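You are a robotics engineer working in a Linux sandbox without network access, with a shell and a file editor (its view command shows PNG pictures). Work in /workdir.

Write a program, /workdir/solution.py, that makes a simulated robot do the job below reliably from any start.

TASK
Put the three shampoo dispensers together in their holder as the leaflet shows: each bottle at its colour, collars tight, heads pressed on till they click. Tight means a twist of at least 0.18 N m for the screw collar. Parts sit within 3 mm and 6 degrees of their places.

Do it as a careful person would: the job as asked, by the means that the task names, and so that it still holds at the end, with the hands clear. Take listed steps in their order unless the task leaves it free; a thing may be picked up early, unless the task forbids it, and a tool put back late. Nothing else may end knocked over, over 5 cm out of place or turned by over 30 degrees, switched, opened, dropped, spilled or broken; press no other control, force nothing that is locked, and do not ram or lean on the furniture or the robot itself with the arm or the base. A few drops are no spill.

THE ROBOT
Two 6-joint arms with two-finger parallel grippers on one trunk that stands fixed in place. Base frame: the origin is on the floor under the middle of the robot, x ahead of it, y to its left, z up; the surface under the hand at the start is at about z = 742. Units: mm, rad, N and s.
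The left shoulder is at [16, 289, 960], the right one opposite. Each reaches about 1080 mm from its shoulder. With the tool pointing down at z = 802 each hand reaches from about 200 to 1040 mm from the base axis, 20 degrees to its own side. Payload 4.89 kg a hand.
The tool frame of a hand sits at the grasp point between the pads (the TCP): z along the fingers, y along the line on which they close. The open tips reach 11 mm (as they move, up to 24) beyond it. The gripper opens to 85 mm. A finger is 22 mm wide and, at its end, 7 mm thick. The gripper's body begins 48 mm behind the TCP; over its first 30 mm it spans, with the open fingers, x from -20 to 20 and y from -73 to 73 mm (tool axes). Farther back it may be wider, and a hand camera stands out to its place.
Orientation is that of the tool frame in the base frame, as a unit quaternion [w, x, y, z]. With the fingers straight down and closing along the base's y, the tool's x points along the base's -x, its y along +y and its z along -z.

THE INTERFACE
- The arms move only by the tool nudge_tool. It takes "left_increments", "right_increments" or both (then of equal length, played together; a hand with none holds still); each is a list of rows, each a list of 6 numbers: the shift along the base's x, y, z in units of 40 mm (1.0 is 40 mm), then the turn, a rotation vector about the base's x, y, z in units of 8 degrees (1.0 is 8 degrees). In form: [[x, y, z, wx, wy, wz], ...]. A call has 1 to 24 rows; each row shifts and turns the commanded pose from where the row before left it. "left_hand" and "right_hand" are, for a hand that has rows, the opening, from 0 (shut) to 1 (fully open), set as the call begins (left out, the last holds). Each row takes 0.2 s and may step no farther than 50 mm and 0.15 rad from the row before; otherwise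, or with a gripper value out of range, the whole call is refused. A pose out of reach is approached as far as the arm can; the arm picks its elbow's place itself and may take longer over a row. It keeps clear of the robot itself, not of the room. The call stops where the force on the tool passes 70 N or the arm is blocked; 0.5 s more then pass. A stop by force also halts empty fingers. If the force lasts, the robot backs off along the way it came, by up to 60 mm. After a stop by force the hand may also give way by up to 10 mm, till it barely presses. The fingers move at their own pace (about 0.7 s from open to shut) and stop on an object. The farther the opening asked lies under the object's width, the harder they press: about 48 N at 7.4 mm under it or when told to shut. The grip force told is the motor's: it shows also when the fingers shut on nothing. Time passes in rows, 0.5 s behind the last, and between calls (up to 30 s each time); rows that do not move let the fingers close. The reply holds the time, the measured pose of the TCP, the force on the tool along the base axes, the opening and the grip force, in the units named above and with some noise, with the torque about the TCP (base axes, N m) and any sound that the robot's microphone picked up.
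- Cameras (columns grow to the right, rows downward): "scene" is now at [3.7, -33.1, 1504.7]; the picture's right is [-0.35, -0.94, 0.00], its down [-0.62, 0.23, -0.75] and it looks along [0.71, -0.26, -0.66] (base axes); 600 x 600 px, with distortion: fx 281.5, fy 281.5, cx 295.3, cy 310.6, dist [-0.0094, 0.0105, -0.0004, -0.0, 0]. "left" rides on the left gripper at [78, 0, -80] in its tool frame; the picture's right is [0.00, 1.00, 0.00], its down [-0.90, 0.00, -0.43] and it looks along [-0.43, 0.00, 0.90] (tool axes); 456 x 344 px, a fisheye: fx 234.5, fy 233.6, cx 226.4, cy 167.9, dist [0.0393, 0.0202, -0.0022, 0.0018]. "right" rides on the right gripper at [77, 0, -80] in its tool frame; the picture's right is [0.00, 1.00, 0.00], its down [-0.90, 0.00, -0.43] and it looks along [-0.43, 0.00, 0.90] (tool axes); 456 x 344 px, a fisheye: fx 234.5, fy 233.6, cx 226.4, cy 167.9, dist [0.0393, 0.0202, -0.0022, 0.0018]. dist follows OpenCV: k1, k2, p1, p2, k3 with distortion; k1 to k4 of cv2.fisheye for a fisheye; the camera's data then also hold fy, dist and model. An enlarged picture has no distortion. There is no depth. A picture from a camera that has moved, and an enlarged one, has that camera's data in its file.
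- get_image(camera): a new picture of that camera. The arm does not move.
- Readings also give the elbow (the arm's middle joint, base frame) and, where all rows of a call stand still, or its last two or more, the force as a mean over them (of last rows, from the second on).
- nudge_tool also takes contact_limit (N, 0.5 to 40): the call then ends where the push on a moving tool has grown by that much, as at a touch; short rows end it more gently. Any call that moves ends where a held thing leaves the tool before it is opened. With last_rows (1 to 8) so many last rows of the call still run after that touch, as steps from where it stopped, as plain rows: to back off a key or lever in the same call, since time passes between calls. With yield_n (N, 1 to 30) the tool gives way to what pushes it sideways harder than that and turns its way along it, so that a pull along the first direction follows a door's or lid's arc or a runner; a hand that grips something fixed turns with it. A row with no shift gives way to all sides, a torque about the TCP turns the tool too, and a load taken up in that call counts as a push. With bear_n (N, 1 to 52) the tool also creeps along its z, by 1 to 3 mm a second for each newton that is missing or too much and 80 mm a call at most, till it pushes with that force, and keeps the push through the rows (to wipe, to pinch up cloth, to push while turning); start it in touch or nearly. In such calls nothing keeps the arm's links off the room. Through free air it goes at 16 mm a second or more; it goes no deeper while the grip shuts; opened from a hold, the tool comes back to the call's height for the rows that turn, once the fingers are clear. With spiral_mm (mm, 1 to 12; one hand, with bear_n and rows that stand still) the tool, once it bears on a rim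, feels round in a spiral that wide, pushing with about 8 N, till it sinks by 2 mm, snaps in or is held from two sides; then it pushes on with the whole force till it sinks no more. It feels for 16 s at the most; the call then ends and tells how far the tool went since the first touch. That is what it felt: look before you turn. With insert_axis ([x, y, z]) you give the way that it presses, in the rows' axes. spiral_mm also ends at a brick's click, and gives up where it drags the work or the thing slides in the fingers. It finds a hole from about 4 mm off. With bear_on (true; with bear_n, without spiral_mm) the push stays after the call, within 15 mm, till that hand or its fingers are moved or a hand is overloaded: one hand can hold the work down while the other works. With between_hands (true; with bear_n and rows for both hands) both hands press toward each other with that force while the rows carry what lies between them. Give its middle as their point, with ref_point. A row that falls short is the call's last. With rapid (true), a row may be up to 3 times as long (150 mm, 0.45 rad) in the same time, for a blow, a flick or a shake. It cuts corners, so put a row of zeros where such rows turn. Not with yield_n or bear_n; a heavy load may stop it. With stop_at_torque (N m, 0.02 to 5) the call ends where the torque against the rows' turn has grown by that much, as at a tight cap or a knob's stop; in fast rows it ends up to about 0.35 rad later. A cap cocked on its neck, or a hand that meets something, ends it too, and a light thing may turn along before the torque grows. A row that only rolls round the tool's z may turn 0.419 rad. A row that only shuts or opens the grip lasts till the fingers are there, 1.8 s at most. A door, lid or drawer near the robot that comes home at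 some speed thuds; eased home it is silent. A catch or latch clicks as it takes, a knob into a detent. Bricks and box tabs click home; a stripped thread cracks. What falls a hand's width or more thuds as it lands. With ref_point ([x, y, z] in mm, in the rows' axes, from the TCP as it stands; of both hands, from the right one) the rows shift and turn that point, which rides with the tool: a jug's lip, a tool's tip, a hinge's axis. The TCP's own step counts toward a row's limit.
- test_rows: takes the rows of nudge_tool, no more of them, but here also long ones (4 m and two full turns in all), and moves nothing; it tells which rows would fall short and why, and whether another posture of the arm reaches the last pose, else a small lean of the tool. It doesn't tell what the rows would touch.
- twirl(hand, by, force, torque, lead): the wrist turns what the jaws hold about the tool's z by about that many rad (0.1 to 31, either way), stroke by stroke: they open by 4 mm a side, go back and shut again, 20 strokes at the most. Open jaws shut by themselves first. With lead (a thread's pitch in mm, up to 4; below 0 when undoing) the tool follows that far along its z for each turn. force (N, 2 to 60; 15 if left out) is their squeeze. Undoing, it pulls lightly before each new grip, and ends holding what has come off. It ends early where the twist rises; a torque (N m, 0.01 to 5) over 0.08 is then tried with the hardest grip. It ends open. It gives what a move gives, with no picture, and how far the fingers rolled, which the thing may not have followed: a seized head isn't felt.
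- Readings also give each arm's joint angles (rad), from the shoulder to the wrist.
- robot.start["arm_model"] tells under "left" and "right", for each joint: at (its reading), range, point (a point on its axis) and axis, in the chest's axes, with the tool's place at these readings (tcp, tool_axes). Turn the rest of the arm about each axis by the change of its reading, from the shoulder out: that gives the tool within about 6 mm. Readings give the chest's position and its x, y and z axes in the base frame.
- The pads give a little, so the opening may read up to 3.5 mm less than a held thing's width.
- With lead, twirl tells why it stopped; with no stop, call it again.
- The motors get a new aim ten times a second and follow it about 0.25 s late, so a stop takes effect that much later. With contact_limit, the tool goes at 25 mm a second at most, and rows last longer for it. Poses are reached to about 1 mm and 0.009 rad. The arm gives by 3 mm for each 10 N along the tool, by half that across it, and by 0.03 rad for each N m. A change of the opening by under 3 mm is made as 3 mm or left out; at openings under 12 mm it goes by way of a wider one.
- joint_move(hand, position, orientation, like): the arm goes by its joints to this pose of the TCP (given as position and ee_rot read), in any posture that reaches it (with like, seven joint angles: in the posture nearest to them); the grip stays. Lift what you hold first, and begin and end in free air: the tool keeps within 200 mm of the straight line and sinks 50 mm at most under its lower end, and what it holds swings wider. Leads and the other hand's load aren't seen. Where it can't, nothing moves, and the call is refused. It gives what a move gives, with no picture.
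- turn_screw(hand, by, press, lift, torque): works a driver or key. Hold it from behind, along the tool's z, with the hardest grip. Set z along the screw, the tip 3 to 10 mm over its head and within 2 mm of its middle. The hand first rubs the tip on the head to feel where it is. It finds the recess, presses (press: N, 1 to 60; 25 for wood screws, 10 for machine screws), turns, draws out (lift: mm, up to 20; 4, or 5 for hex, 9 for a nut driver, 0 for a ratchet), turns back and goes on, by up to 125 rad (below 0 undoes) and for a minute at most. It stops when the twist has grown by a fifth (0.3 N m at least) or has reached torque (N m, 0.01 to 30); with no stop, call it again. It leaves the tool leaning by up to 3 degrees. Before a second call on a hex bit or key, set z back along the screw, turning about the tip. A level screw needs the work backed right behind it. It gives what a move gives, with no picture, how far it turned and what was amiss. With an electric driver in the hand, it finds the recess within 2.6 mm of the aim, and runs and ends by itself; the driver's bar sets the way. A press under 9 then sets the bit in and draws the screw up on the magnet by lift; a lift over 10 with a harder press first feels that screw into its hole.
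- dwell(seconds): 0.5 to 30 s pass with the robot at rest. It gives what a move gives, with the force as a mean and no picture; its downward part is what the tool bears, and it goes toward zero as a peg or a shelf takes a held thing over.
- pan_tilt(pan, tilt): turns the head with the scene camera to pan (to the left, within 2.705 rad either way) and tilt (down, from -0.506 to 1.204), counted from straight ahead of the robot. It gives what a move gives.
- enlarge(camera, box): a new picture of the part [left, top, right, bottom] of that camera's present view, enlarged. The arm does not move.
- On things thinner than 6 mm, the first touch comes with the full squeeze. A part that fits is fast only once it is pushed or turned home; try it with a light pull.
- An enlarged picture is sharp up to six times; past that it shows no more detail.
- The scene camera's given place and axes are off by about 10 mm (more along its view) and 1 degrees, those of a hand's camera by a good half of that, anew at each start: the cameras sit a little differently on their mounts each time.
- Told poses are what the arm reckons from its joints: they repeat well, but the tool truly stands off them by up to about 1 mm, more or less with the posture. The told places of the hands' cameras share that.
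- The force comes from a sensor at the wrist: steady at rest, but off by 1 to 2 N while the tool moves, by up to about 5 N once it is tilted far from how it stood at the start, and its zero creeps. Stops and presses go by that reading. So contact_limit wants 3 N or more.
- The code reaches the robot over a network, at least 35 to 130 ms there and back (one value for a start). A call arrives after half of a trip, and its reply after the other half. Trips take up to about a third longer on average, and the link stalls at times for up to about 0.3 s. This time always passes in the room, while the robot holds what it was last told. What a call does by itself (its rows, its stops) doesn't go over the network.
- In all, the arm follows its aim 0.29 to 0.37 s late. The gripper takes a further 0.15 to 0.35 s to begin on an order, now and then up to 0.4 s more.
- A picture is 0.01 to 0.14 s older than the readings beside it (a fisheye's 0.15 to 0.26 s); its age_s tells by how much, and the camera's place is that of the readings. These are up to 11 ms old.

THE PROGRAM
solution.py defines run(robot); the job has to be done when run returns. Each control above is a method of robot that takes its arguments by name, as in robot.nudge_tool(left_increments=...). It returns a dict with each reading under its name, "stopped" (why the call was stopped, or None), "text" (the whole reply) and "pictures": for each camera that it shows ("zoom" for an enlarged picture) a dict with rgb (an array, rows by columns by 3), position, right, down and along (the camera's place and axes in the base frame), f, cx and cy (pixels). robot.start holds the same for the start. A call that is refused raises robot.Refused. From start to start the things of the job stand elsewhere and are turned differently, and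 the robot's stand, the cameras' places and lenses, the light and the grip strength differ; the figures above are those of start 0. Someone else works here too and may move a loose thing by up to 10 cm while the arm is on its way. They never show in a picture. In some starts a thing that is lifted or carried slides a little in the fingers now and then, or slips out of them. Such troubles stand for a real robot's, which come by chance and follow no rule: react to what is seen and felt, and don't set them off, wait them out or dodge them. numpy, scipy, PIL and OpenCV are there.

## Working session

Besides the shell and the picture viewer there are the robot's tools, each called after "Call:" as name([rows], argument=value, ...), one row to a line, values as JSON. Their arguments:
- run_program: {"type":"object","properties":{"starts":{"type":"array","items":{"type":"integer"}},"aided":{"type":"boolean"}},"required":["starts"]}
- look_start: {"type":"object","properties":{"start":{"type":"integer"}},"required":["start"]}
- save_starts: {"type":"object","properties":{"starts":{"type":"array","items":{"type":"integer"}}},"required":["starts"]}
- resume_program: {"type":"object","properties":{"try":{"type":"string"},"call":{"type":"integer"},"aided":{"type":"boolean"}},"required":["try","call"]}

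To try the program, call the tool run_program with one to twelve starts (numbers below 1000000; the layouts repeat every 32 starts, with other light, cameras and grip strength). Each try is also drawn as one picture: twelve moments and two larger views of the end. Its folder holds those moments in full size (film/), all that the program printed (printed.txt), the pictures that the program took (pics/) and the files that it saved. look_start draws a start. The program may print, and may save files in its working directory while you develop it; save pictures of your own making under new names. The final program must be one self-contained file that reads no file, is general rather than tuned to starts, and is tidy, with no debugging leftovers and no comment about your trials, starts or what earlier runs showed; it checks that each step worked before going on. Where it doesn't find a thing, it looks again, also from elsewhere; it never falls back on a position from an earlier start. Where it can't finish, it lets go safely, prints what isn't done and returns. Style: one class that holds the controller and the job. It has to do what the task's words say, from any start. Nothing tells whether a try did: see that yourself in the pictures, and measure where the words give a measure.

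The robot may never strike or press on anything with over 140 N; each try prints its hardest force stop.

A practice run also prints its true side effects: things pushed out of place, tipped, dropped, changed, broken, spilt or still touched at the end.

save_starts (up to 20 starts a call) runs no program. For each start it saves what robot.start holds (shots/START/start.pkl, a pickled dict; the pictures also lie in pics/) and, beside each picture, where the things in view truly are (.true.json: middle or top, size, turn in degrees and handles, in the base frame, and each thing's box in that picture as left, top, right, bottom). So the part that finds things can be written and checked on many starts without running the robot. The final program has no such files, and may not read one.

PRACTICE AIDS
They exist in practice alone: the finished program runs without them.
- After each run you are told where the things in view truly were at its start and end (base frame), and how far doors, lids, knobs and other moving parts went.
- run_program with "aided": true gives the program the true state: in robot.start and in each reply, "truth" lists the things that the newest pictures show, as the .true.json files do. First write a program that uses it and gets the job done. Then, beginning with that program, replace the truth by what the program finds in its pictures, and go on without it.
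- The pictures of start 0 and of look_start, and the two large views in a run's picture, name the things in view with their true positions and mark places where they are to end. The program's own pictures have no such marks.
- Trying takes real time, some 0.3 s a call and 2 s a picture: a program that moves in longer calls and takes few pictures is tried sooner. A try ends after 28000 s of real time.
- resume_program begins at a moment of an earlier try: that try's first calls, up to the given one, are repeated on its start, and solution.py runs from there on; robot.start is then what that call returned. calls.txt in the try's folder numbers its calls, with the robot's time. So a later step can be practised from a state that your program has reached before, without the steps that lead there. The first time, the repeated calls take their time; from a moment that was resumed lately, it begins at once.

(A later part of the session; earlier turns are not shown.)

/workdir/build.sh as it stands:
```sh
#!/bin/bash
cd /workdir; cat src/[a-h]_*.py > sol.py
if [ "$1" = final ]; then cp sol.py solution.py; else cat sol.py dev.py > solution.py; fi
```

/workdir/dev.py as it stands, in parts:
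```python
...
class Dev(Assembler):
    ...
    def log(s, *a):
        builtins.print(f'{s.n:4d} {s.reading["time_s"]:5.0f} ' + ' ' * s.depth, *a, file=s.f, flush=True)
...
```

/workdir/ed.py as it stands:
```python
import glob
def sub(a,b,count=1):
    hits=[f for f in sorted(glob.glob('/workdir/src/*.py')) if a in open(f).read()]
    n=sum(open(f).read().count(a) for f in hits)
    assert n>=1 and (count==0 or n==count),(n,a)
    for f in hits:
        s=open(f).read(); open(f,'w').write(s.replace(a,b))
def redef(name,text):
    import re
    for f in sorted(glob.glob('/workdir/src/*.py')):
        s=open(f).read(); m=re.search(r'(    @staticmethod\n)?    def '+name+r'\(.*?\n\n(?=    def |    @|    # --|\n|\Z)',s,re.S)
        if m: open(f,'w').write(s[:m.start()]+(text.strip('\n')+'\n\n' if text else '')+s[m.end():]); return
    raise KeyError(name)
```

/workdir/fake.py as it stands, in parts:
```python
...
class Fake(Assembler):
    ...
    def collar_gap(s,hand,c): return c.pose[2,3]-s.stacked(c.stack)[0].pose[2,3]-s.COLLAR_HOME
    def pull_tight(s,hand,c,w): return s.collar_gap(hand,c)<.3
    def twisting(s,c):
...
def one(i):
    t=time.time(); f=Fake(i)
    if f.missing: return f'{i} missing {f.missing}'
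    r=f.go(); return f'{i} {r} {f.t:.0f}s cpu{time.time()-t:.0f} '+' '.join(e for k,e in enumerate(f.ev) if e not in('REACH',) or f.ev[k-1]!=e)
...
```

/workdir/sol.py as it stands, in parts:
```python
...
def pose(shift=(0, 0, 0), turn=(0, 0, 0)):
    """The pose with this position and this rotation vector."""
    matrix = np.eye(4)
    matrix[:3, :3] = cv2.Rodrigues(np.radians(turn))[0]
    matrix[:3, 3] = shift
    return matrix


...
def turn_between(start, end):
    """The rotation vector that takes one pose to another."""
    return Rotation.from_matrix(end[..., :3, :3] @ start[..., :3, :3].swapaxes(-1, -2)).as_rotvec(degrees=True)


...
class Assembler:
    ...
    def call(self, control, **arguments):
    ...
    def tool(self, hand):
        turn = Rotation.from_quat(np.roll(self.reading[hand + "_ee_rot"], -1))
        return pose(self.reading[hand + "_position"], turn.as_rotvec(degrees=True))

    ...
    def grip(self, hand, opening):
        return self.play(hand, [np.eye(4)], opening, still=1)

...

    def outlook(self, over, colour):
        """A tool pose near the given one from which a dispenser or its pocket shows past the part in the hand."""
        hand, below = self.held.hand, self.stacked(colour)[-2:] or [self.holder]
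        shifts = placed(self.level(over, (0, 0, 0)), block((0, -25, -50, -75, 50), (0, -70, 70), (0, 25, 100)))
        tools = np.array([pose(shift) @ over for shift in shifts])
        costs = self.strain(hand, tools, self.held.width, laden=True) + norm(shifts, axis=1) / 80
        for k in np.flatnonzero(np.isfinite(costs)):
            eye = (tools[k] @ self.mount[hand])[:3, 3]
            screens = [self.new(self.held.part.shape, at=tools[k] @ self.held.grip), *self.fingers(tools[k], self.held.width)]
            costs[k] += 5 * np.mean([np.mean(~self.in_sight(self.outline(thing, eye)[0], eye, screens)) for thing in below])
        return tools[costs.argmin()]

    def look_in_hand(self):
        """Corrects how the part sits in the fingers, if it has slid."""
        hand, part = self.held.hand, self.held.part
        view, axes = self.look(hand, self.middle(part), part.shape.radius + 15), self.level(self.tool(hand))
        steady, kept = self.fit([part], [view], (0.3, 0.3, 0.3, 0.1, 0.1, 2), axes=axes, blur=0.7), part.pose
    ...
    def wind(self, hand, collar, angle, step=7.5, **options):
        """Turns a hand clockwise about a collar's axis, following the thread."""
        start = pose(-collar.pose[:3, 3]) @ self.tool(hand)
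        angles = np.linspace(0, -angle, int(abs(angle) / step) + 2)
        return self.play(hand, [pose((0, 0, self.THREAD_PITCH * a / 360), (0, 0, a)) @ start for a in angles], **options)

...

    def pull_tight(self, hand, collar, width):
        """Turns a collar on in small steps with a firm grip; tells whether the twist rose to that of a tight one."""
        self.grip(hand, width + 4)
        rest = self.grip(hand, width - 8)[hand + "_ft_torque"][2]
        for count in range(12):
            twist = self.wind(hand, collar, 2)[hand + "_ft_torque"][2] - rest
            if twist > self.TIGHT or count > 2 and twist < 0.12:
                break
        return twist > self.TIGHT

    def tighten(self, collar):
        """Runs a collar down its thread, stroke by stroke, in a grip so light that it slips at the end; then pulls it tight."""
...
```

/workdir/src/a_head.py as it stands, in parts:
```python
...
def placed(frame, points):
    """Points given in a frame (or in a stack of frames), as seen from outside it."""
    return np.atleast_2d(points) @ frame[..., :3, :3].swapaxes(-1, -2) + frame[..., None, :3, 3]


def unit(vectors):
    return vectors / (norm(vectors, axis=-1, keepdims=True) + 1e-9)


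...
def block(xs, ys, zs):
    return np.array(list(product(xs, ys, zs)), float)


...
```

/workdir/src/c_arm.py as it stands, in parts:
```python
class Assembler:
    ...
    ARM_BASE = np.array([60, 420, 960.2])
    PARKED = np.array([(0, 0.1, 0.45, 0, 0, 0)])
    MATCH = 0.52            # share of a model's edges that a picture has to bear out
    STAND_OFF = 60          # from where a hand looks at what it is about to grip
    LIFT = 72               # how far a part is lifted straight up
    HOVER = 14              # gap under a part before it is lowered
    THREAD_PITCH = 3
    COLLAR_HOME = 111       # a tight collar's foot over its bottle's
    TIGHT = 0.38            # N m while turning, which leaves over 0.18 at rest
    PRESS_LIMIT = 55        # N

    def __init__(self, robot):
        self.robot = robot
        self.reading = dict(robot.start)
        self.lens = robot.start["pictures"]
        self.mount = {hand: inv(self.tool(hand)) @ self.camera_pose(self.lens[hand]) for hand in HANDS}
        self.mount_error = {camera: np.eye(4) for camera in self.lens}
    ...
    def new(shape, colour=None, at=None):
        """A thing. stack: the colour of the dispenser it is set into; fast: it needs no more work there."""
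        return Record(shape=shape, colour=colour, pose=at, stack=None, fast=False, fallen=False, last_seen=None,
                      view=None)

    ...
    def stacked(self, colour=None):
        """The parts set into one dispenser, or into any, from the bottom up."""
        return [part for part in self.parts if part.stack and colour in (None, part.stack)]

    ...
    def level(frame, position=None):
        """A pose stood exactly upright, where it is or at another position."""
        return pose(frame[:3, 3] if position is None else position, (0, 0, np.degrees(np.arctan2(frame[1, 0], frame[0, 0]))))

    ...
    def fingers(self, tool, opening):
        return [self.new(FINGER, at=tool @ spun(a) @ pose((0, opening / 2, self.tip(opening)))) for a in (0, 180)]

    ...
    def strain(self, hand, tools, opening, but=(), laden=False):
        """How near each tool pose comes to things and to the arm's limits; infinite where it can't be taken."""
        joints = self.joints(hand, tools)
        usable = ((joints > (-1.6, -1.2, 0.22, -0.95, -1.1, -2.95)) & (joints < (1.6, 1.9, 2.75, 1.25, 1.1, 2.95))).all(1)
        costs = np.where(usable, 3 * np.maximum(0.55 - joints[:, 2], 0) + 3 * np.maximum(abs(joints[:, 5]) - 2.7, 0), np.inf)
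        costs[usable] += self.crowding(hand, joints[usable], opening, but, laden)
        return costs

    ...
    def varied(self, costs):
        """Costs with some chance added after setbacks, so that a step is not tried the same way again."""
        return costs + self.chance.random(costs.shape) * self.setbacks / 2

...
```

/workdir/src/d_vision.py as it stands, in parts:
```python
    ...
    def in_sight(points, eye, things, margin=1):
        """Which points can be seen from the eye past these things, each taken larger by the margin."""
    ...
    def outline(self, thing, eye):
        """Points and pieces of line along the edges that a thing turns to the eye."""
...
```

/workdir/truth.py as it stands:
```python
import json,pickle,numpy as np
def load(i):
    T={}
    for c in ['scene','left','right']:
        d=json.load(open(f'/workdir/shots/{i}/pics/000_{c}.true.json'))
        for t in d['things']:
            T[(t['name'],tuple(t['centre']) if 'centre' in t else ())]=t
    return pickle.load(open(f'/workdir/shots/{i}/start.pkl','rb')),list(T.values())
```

```bash
cd /workdir; cat > tq.py <<'E'
import sys,re,glob
for d in sorted(glob.glob(f'runs/{int(sys.argv[1]):03d}_*')):
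    out=[];cur=None
    for l in open(d+'/log.txt'):
        if '> tighten' in l: cur=[]; out.append(cur)
        elif '> install' in l: cur=None
        m=re.search(r'~ . (\d+) \[([^]]*)\](.*) p .* T \[([^]]*)\] w ([\d.]+) g ([\d.]+)(.*)',l)
        if m and cur is not None:
            a=float(m[2].split()[5]); t=m[4].split(',')[2].strip()
            if '_hand=28' in m[3]: cur.append(f'G{float(m[6]):.0f}:{t}')
            elif 'stop_at' in m[3]: cur.append(f'|{-a:.0f}:{t}'+'!'*bool(m[7].strip()))
            elif a in(-1,-1.5,-2,-3) and not m[3].strip(): cur.append(t+m[7].strip())
    print(d)
    for c in out:
        k=[i for i,x in enumerate(c) if x[0]=='G']; print('  ',sum(x[0]=='|' for x in c),' '.join(c[max(k[0]-1,0):] if k else c))
E
python tq.py 18
```

```text
runs/018_start1
runs/018_start15
   15 |63:0.1 G36:0.1 0.1 0.12 0.11 0.11 |63:0.33 G36:0.05 0.48
   10 |108:0.1 G35:0.06 0.13 0.11 0.07 0.1 |43:0.04! G36:0.06 0.05 0.45
   8 |138:0.13 G34:0.08 0.1 0.04 0.03 0.09 |66:-0.04! G36:0.12 0.1 0.1 0.55
runs/018_start17
runs/018_start2
runs/018_start26
   11 |93:0.08 G46:0.03 0.09 0.03 0.09 0.07 |53:-0.18! G46:-0.05 -0.02 -0.05 0.48
   38 |18:0.02 G46:0.01 0.02 0.02 -0.01 0.06 |18:0.06 G46:-0.01 0.02 0.01 0.03 0.05 |18:0.07 G46:0.05 0.04 0.01 0.03 0.05 |18:0.04 G46:0.02 0.05 0.06 0.04 0.04 |18:0.07 G46:0.05 0.06 0.07 0.08 0.12 |18:0.05! G45:0.01 0.46
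   8 |138:0.02 G46:-0.01 0.02 -0.02 -0.03 -0.05 |72:0.23 G46:0.0 0.45
runs/018_start27
runs/018_start5
   19 |48:-0.16 G42:-0.15 -0.1 -0.09 -0.08 -0.13 |48:-0.08 G42:-0.11 -0.11 -0.14 -0.18 -0.14 |44:-0.15! G43:-0.06 -0.09 -0.12 0.27 0.42
   8 |138:-0.07 G43:-0.04 -0.08 -0.04 -0.02 -0.03 |70:-0.1! G43:-0.06 -0.07 0.0 0.47
   7 |180:-0.01! G43:-0.01 0.01 0.3 0.42
runs/018_start9
   13 |78:0.05 G39:-0.04 0.03 0.05 0.02 0.05 |42:-0.04! G38:-0.04 0.03 0.43
   8 |138:0.08 G38:0.05 0.1 0.09 0.13 0.1 |79:-0.33! G38:-0.04 -0.02 -0.01 0.4
   7 |176:-0.24! G38:0.02 0.02 0.04 0.44
```

```bash
cd /workdir; grep -n "_hand=28" runs/018_start26/log.txt | head -2 | cut -c1-60;  W=170 ./lg 18 26 262 280 fit; cat exp.py | head -40; sed -n 270,274p runs/018_start26/calls.txt | cut -c1-150
```

```text
236: 169   320    ~ r 1 [0. 0. 0. 0. 0. 0.] _hand=28 p [ 870
345: 244   464   ~ r 1 [0. 0. 0. 0. 0. 0.] _hand=28 p [944.3
 263 488 ~ r 1 [0 0 0 0 0 0] _hand=48 p [943.3 16.3 888.3] F [-0.7 -0.6 -1.5] T [-0.02, -0.24, 0.06] w 48.0 g 0.0 
 264 490 ~ r 7 [-41.7 9.2 42.2 0 0 0] p [901.7 25.7 930.5] F [-1 -0.6 -1.7] T [-0.02, -0.27, 0.02] w 48.0 g 0.0 
 264 490 > install [616s cpu 57]
 264 490 > pick collar [616s cpu 57]
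 265 494 ~ r 16 [-105.7 -384.7 -117.2 4.2 1.1 41.5] _hand=50 p [796.7 -359 813.7] F [-1.8 -0.3 -1.5] T [0.09, -0.34, -0.05] w 51.2 g 0.1 
 267 495 ~ r 1 [7 3.3 -7.2 0 -0.1 1.1] p [803.7 -355.4 806.1] F [-1.7 -0.5 -1.3] T [0.09, -0.33, -0.05] w 51.2 g 0.1 
 268 498 ~ r 3 [30.5 17.6 -34.9 0 -0.2 -0.1] contact_limit=8 p [833.7 -337.7 770.5] F [-2 -0.6 -1.3] T [0.11, -0.34, -0.05] w 51.2 g 0.2 
 269 500 ~ r 1 [0 0 0 0 0 0] _hand=28 p [833.6 -337.9 770.7] F [-1.9 -0.7 -1.3] T [0.14, -0.35, -0.03] w 36.4 g 45.7 
 270 502 ~ r 7 [0 0 72 0 0 0] p [833.8 -337.7 843.6] F [-1.4 -0.4 -1.9] T [0.11, -0.34, -0.06] w 36.4 g 46.5 
 270 502 > put pink [627s cpu 58]
 271 506 ~ r 15 [146.4 420.8 103.1 0 0 3.4] p [980.1 83.3 946.3] F [-1.4 -0.4 -1.6] T [0.13, -0.28, -0.03] w 36.4 g 45.4 
 274 509 ~ r 3 [0.5 0.3 0.1 0 0.1 0] p [981.1 82.8 946.2] F [-1.4 -0.5 -1.4] T [0.11, -0.28, -0.04] w 36.4 g 46.1 
 275 510 ~ r 2 [-0.5 0.8 -8.8 0 -0 0] contact_limit=6 p [979.9 83.9 937.6] F [-1.2 -0.4 -1.3] T [0.09, -0.28, -0.03] w 36.4 g 46.0 
 276 511 ~ r 2 [0.7 -0.3 -0.2 0 0 0] p [980.8 83.8 937.7] F [-1.5 -0.4 -1.3] T [0.09, -0.29, -0.05] w 36.4 g 45.9 
 277 514 ~ r 5 [0 0 -42.3 0 0 0] contact_limit=6 p [980.7 84 896.5] F [-1 -0.3 1.2] T [0.1, -0.3, -0.01] w 36.4 g 45.8 
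 278 515 ~ r 1 [0 0 0 0 0 0] _hand=48 p [981 83.7 894.9] F [-1.2 -0.2 -0.6] T [0.11, -0.28, -0.06] w 48.0 g 0.1 
 279 517 ~ r 7 [-35.2 -23.9 42.3 0 0 0] p [945.9 59.2 937.3] F [-1.5 -0.4 -1.7] T [0.1, -0.32, -0.08] w 48.0 g 0.1 
 280 517 > tighten collar [646s cpu 60]
def run(robot):
    d = Dev(robot); T = {}; out = []
    import io, contextlib
    def note():
        for t in d.truth: T[t['name'], tuple(t.get('centre', ()))] = t
    def shot(h, box, tag):
        r = d.call('enlarge', quiet=True, camera=h, box=box); note()
        g = h if h != 'scene' else 'left'
        out.append(dict(tag=tag, hand=h, pic=dict(r['pictures']['zoom']), pos=d.pos(g), R=d.rot(g), w=85))
    note()
    pan = d.r['head pan, tilt'][0]
    with contextlib.redirect_stdout(io.StringIO()):
        for h in ('left', 'right'): d.go(h, [*d.pos(h)[:2], 1150], att(0))
        for h, s in (('left', 1), ('right', -1)): d.go(h, rz(pan / 2) @ [480, 290 * s, 1180], att(np.degrees(pan) - 25 * s, 10), still=2)
        d.call('pan_tilt', pan=pan, tilt=0.72)
        p = d.pic('scene'); k = p['f'] * .55
        shot('scene', [int(p['cx'] - k), int(p['cy'] - k), int(p['cx'] + k), int(p['cy'] + k)], 'scene')
        for h in ('left', 'right'): shot(h, [56, 0, 399, 343], 'wide')
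        for h, s in (('left', 1), ('right', -1)):
            d.go(h, rz(pan) @ [720, 290 * s, 1070], att(np.degrees(pan) - 10 * s, 0), still=2)
            shot(h, [106, 50, 346, 290], 'tray')
    pickle.dump((out, list(T.values())), open('data.pkl', 'wb'))
270 502.3 s nudge_tool
271 506.5 s nudge_tool
272 506.6 s enlarge
273 506.9 s enlarge
274 509.1 s nudge_tool
```

```bash
cd /workdir; W=170 ./lg 18 26 250 263; cat sol.py dev.py > solution.py; cat >> solution.py <<'E'
def run(robot):
    robot.start.setdefault('pictures',{})
    class A(Assembler):
        def __init__(s): s.robot=robot; s.reading=dict(robot.start); s.held=None; s.clicks=0
    d=A(); h='right'; c=Record(pose=pose((952,14.6,860)))
    def show(tag,r): print(tag,r[h+'_ft_torque'][2],round(float(turn_between(T0,d.tool(h))[2]),1),r.get('heard'))
    T0=d.tool(h)
    for k in range(4): show('dwell',d.call('dwell',seconds=.5))
    for k in range(14):
        show('turn',d.wind(h,c,2 if k<8 else 5)); show('   dwell',d.call('dwell',seconds=.5))
    for k in range(3): show('dwell2',d.call('dwell',seconds=2))
    show('open',d.grip(h,48))
E
```

```text
 250 471 ~ r 8 [5.9 -11.4 0.8 0 0 101] rapid=1 p [950.7 6.9 887.7] F [-0.7 0.9 -1.6] T [0.1, -0.06, -0.02] w 48.0 g 0.2 
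 251 471 fit holder 8 [251] 0.72 share 0.28 moved [0 -0.1 -0.1] [-0 -0 -0] [952 14.9 760] yaw -116.4 tilt 0.0 ERR [0 -0.1 -0] true yaw -116.0 tilt 0
 251 471 fit bottle 3 [251] 0.75 share 0.34 moved [-0 -0 -0] [-0 -0 -0] [952.3 15.1 812.1] yaw 61.2 tilt 0.0 ERR [0.3 0.1 0.1] true yaw -119.0 tilt 0
 251 471 fit bottle 1 [251] 0.73 share 0.34 moved [0 0 -0] [-0 -0 0] [952.4 15.1 812.1] yaw 61.2 tilt 0.0 ERR [0.4 0.1 0.1] true yaw -119.0 tilt 0
 251 471 fit collar 1 [251] 0.80 share 0.81 moved [-0 0 -0] [0 -0 0] [952.4 15.1 870.2] yaw 1.4 tilt 0.0 ERR [0.4 0.1 -0.8] true yaw 117.0 tilt 0
 252 473 ~ r 2 [-0.2 -0.2 0.7 0.2 0 0] p [950.7 6.9 889.2] F [-0.3 0.4 -1.5] T [0.14, -0.08, -0.03] w 48.0 g 0.0 
 253 475 ~ r 1 [0 0 0 0 0 0] _hand=33 p [950.8 6.9 889.2] F [-0.3 0.5 -1.4] T [0.14, -0.08, -0.02] w 36.0 g 17.4 
 254 477 ~ r 8 [-5.9 4.5 -0.4 0 0 -53] stop_at_torque=0.35 p [945.3 10.2 889] F [-0.2 -0.7 -0.8] T [0.01, -0.33, -0.18] w 36.4 g 18.4 !! stopped in row 8 (right hand): th
 255 479 ~ r 1 [0 0 0 0 0 0] _hand=40 p [945.3 10.4 889] F [-1.4 -0.2 -1.4] T [0.1, -0.3, -0.04] w 40.4 g 0.0 
 256 480 ~ r 1 [0 0 0 0 0 0] _hand=28 p [945.3 10.4 889.1] F [-1.5 -0.5 -1.4] T [0.09, -0.3, -0.05] w 36.4 g 46.2 
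 257 481 ~ r 1 [-0.2 0.2 -0 0 0 -2] p [945 10.7 889] F [-1.4 -0.5 -1.6] T [0.08, -0.32, -0.02] w 36.4 g 46.4 
 258 482 ~ r 1 [-0.1 0.3 -0 0 0 -2] p [944.7 11 888.8] F [-1.7 -0.8 -1.3] T [0.02, -0.3, -0.05] w 36.4 g 45.6 
 259 483 ~ r 1 [-0.1 0.3 -0 0 0 -2] p [944.5 11.1 888.9] F [-1.6 -0.6 -1.3] T [0.08, -0.31, 0.48] w 36.4 g 45.8 
 260 484 ~ r 1 [0 0 0 0 0 0] _hand=48 p [944.5 11.2 888.8] F [-1.5 -0.6 -1.4] T [0.08, -0.33, -0.05] w 48.0 g 0.0 
 261 486 ~ r 5 [-0.8 5.6 -0.3 0 0 -37.3] rapid=1 p [943.3 16.3 888.4] F [-0.6 -1 -1.5] T [-0.03, -0.26, 0.05] w 48.0 g 0.1 
 262 486 fit holder 8 [262] 0.75 share 0.27 moved [-0.3 -0.5 0.1] [-0 -0 0.2] [951.7 14.4 760.1] yaw -116.2 tilt 0.0 ERR [-0.3 -0.6 0.1] true yaw -116.0 tilt 0
 262 486 fit bottle 3 [262] 0.74 share 0.56 moved [0.1 -0.1 -0.1] [-0 0 -0.1] [952.1 14.5 812.1] yaw 61.3 tilt 0.0 ERR [0.1 -0.5 0.1] true yaw -119.0 tilt 0
 262 486 fit bottle 1 [262] 0.81 share 0.56 moved [0.1 -0.1 -0] [0 0 -0.1] [952.2 14.4 812.1] yaw 61.2 tilt 0.0 ERR [0.2 -0.6 0.1] true yaw -119.0 tilt 0
 262 486 fit collar 1 [262] 0.85 share 0.79 moved [0 0 -0.2] [-0 0 0] [952.2 14.4 869.9] yaw 1.5 tilt 0.0 ERR [0.2 -0.6 -0.1] true yaw 69.0 tilt 0
 263 488 ~ r 1 [0 0 0 0 0 0] _hand=48 p [943.3 16.3 888.3] F [-0.7 -0.6 -1.5] T [-0.02, -0.24, 0.06] w 48.0 g 0.0 
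```

Call:
resume_program(try="018_start26", call=259)

```text
start 26: the program ran to its end; ended at 523 s after 36 calls; force stops 0; side effects: none; picture: runs/019_start26/film.png
truly, at the start (base frame, mm): bottle holder middle [952.0, 15.0, 760.0], turned -116.0 degrees; pink pump bottle middle [1049.0, 266.0, 806.0], turned -97.0 degrees; dip pump middle [958.0, -207.0, 816.0], turned -103.0 degrees; blue pump bottle middle [1026.0, 383.0, 806.0], turned -108.0 degrees; dip pump middle [941.0, -280.0, 816.0], turned -103.0 degrees; yellow pump bottle middle [898.0, 300.0, 806.0], turned -92.0 degrees; dip pump middle [924.0, -353.0, 816.0], turned -103.0 degrees; screw collar middle [875.0, -187.0, 753.0], turned 77.0 degrees; pump head middle [792.0, -168.0, 755.0], turned -103.0 degrees; screw collar middle [858.0, -260.0, 753.0], turned 77.0 degrees; pump head middle [775.0, -241.0, 755.0], turned -103.0 degrees; screw collar middle [841.0, -333.0, 753.0], turned 77.0 degrees; pump head middle [758.0, -314.0, 755.0], turned -103.0 degrees
truly, at the end (base frame, mm): bottle holder middle [952.0, 15.0, 760.0], turned -117.0 degrees; pink pump bottle middle [988.0, 89.0, 812.0], turned -117.0 degrees; dip pump middle [988.0, 89.0, 834.0], turned 128.0 degrees; blue pump bottle middle [952.0, 15.0, 812.0], turned -119.0 degrees; dip pump middle [915.0, -59.0, 834.0], turned -100.0 degrees; yellow pump bottle middle [914.0, -59.0, 812.0], turned -116.0 degrees; dip pump middle [951.0, 15.0, 834.0], turned -104.0 degrees; screw collar middle [952.0, 15.0, 870.0], turned 61.0 degrees; pump head middle [792.0, -168.0, 755.0], turned -103.0 degrees; screw collar middle [858.0, -260.0, 753.0], turned 77.0 degrees; pump head middle [775.0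, -241.0, 755.0], turned -103.0 degrees; screw collar middle [841.0, -333.0, 753.0], turned 77.0 degrees; pump head middle [758.0, -314.0, 755.0], turned -103.0 degrees; dispenser leaflet middle [1195.0, 30.0, 873.0], turned -102.0 degrees; pump tray middle [863.0, -261.0, 770.0], turned -103.0 degrees; bottle tray middle [976.0, 336.0, 747.0], turned -101.0 degrees
dwell 0.3 -0.4 None
dwell 0.22 -0.4 None
dwell 0.2 -0.5 None
dwell 0.22 -0.5 None
turn 0.51 -1.6 None
   dwell 0.33 -2.0 None
turn 0.48 -3.8 None
   dwell 0.33 -3.9 None
turn 0.32 -5.9 None
   dwell 0.3 -6.1 None
turn 0.37 -8.0 None
   dwell 0.31 -8.1 None
turn 0.27 -10.3 None
   dwell 0.24 -10.3 None
turn 0.31 -12.1 None
   dwell 0.32 -12.1 None
turn 0.48 -14.2 None
   dwell 0.38 -14.3 None
turn 0.57 -15.9 None
   dwell 0.42 -16.3 None
turn 0.79 -20.3 None
   dwell 0.55 -20.7 None
turn 0.73 -25.4 None
   dwell 0.6 -25.9 None
turn 0.62 -30.6 None
   dwell 0.53 -30.7 None
turn 0.42 -35.9 None
   dwell 0.37 -36.2 None
turn 0.44 -41.0 None
   dwell 0.39 -41.0 None
turn 0.69 -45.6 None
   dwell 0.56 -45.9 None
dwell2 0.44 -46.1 None
dwell2 0.38 -46.2 None
dwell2 0.36 -46.2 None
open 0.05 -46.7 None
```

```bash
cd /workdir; export OMP_NUM_THREADS=1 OPENBLAS_NUM_THREADS=1; cat > t2.py <<'E'
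from ed import *
sub("    TIGHT = 0.38            # N m while turning, which leaves over 0.18 at rest","    TIGHT = 0.18            # N m")
redef('pull_tight','''
    def pull_tight(self, hand, collar, width):
        """Turns a collar on in small steps with a firm grip; tells whether it bears well over the twist asked for."""
        free, twists = self.grip(hand, width + 4)[hand + "_ft_torque"][2], []
        self.grip(hand, width - 8)
        for count in range(12):
            twists.append(self.wind(hand, collar, 2, still=2)[hand + "_ft_torque"][2] - free)
            if twists[-1] > 1.9 * self.TIGHT or count > 3 and twists[-1] < 0.6 * self.TIGHT:
                break
        return max(twists) > 1.45 * self.TIGHT
''')
redef('outlook','''
    def outlook(self, over, colour):
        """A tool pose near the given one from which a dispenser or its pocket shows past the part in the hand."""
        hand, below = self.held.hand, self.stacked(colour)[-2:] or [self.holder]
        shifts = placed(self.level(over, (0, 0, 0)), block((0, -25, -50, -75, 50, 110, 170), (0, -70, 70), (0, 25, 100)))
        tools = np.array([pose(shift) @ over for shift in shifts])
        costs = self.strain(hand, tools, self.held.width, laden=True) + norm(shifts, axis=1) / 80
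        for k in np.flatnonzero(np.isfinite(costs)):
            eye = tools[k] @ self.mount[hand]
            screens = [self.new(self.held.part.shape, at=tools[k] @ self.held.grip), *self.fingers(tools[k], self.held.width)]
            for thing in below:
                points = self.outline(thing, eye[:3, 3])[0]
                seen = self.in_sight(points, eye[:3, 3], screens) & (unit(placed(inv(eye), points))[:, 2] > 0.8)
                costs[k] += 5 * np.mean(~seen) / len(below)
        return tools[self.varied(costs).argmin()]
''')
E
python t2.py; ./build.sh; cat > t2.py <<'E'
from fake import *
oo=Fake.outlook
def outlook(s,over,c):
    T=oo(s,over,c); h=s.held.hand; eye=T@s.mount[h]; b=(s.stacked(c) or [s.holder])[-1]; P=s.outline(b,eye[:3,3])[0]
    sc=[s.new(s.held.part.shape, at=T @ s.held.grip), *s.fingers(T, s.held.width)]
    seen=s.in_sight(P,eye[:3,3],sc)&(unit(placed(inv(eye),P))[:,2]>.78)
    s.ev.append(f'{placed(inv(s.level(over)),T[:3,3])[0].round().astype(int)}{seen.mean():.2f}'.replace('  ',' ')); return T
Fake.outlook=outlook
for i in (5,26,1): print(one(i))
E
python t2.py
```

```text
5 ok 618s cpu10 Bl12 [ 0 70 25]0.82 Bl12 [ 0 0 25]0.83 Bl12 [ 0 0 25]0.67 Pl55 [170 -70  0]1.00 Pr25 [0 0 0]0.93 Pr12 [-25  0  0]1.00 Cr12 [ 0 0 25]1.00 Tr25/150 Cr25 [ 0 0 25]1.00 Tr35/60 Cr0 [ 0 0 25]0.94 Tr0/330 Hr25 [ 0 0 25]1.00 Hr45 [50 0 25]1.00 Hr0 [-25  0  0]1.00
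26 ok 768s cpu14 Bl25 [ 0 70 25]0.75 Bl25 [ 0 0 25]0.75 Bl25 [ 50 -70 100]0.78 STANDIN RELAY Pr25 Pr55 [170 -70  0]1.00 Pr35 [ 50 -70  0]1.00 Pr25 [ 0 0 25]1.00 Cr25 [ 0 0 25]1.00 Tr45/105 Cr45 [50 0 25]1.00 Tr45/30 Cr12 [ 0 0 25]1.00 Tr45/150 Hr35 [0 0 0]1.00 Hl45 [0 0 0]1.00 Hr25 [ 0 0 25]1.00
1 ok 580s cpu10 Br25 [ 50 -70 100]0.78 Br35n [50 0 25]0.58 Br45n [ 50 -70 25]0.24 Pl35 [50 70 0]1.00 Pl25 [0 0 0]0.91 Pl12 [0 0 0]0.90 Cl-25 [-50  0 25]1.00 Tl25/120 Cl12 [ 0 0 25]1.00 Tl12/165 Cl0 [-25  0 25]1.00 Tl0/330 Hl25 [ 0 0 25]1.00 Hl12 [ 0 0 25]1.00 Hl0 [ 0 0 25]1.00
```

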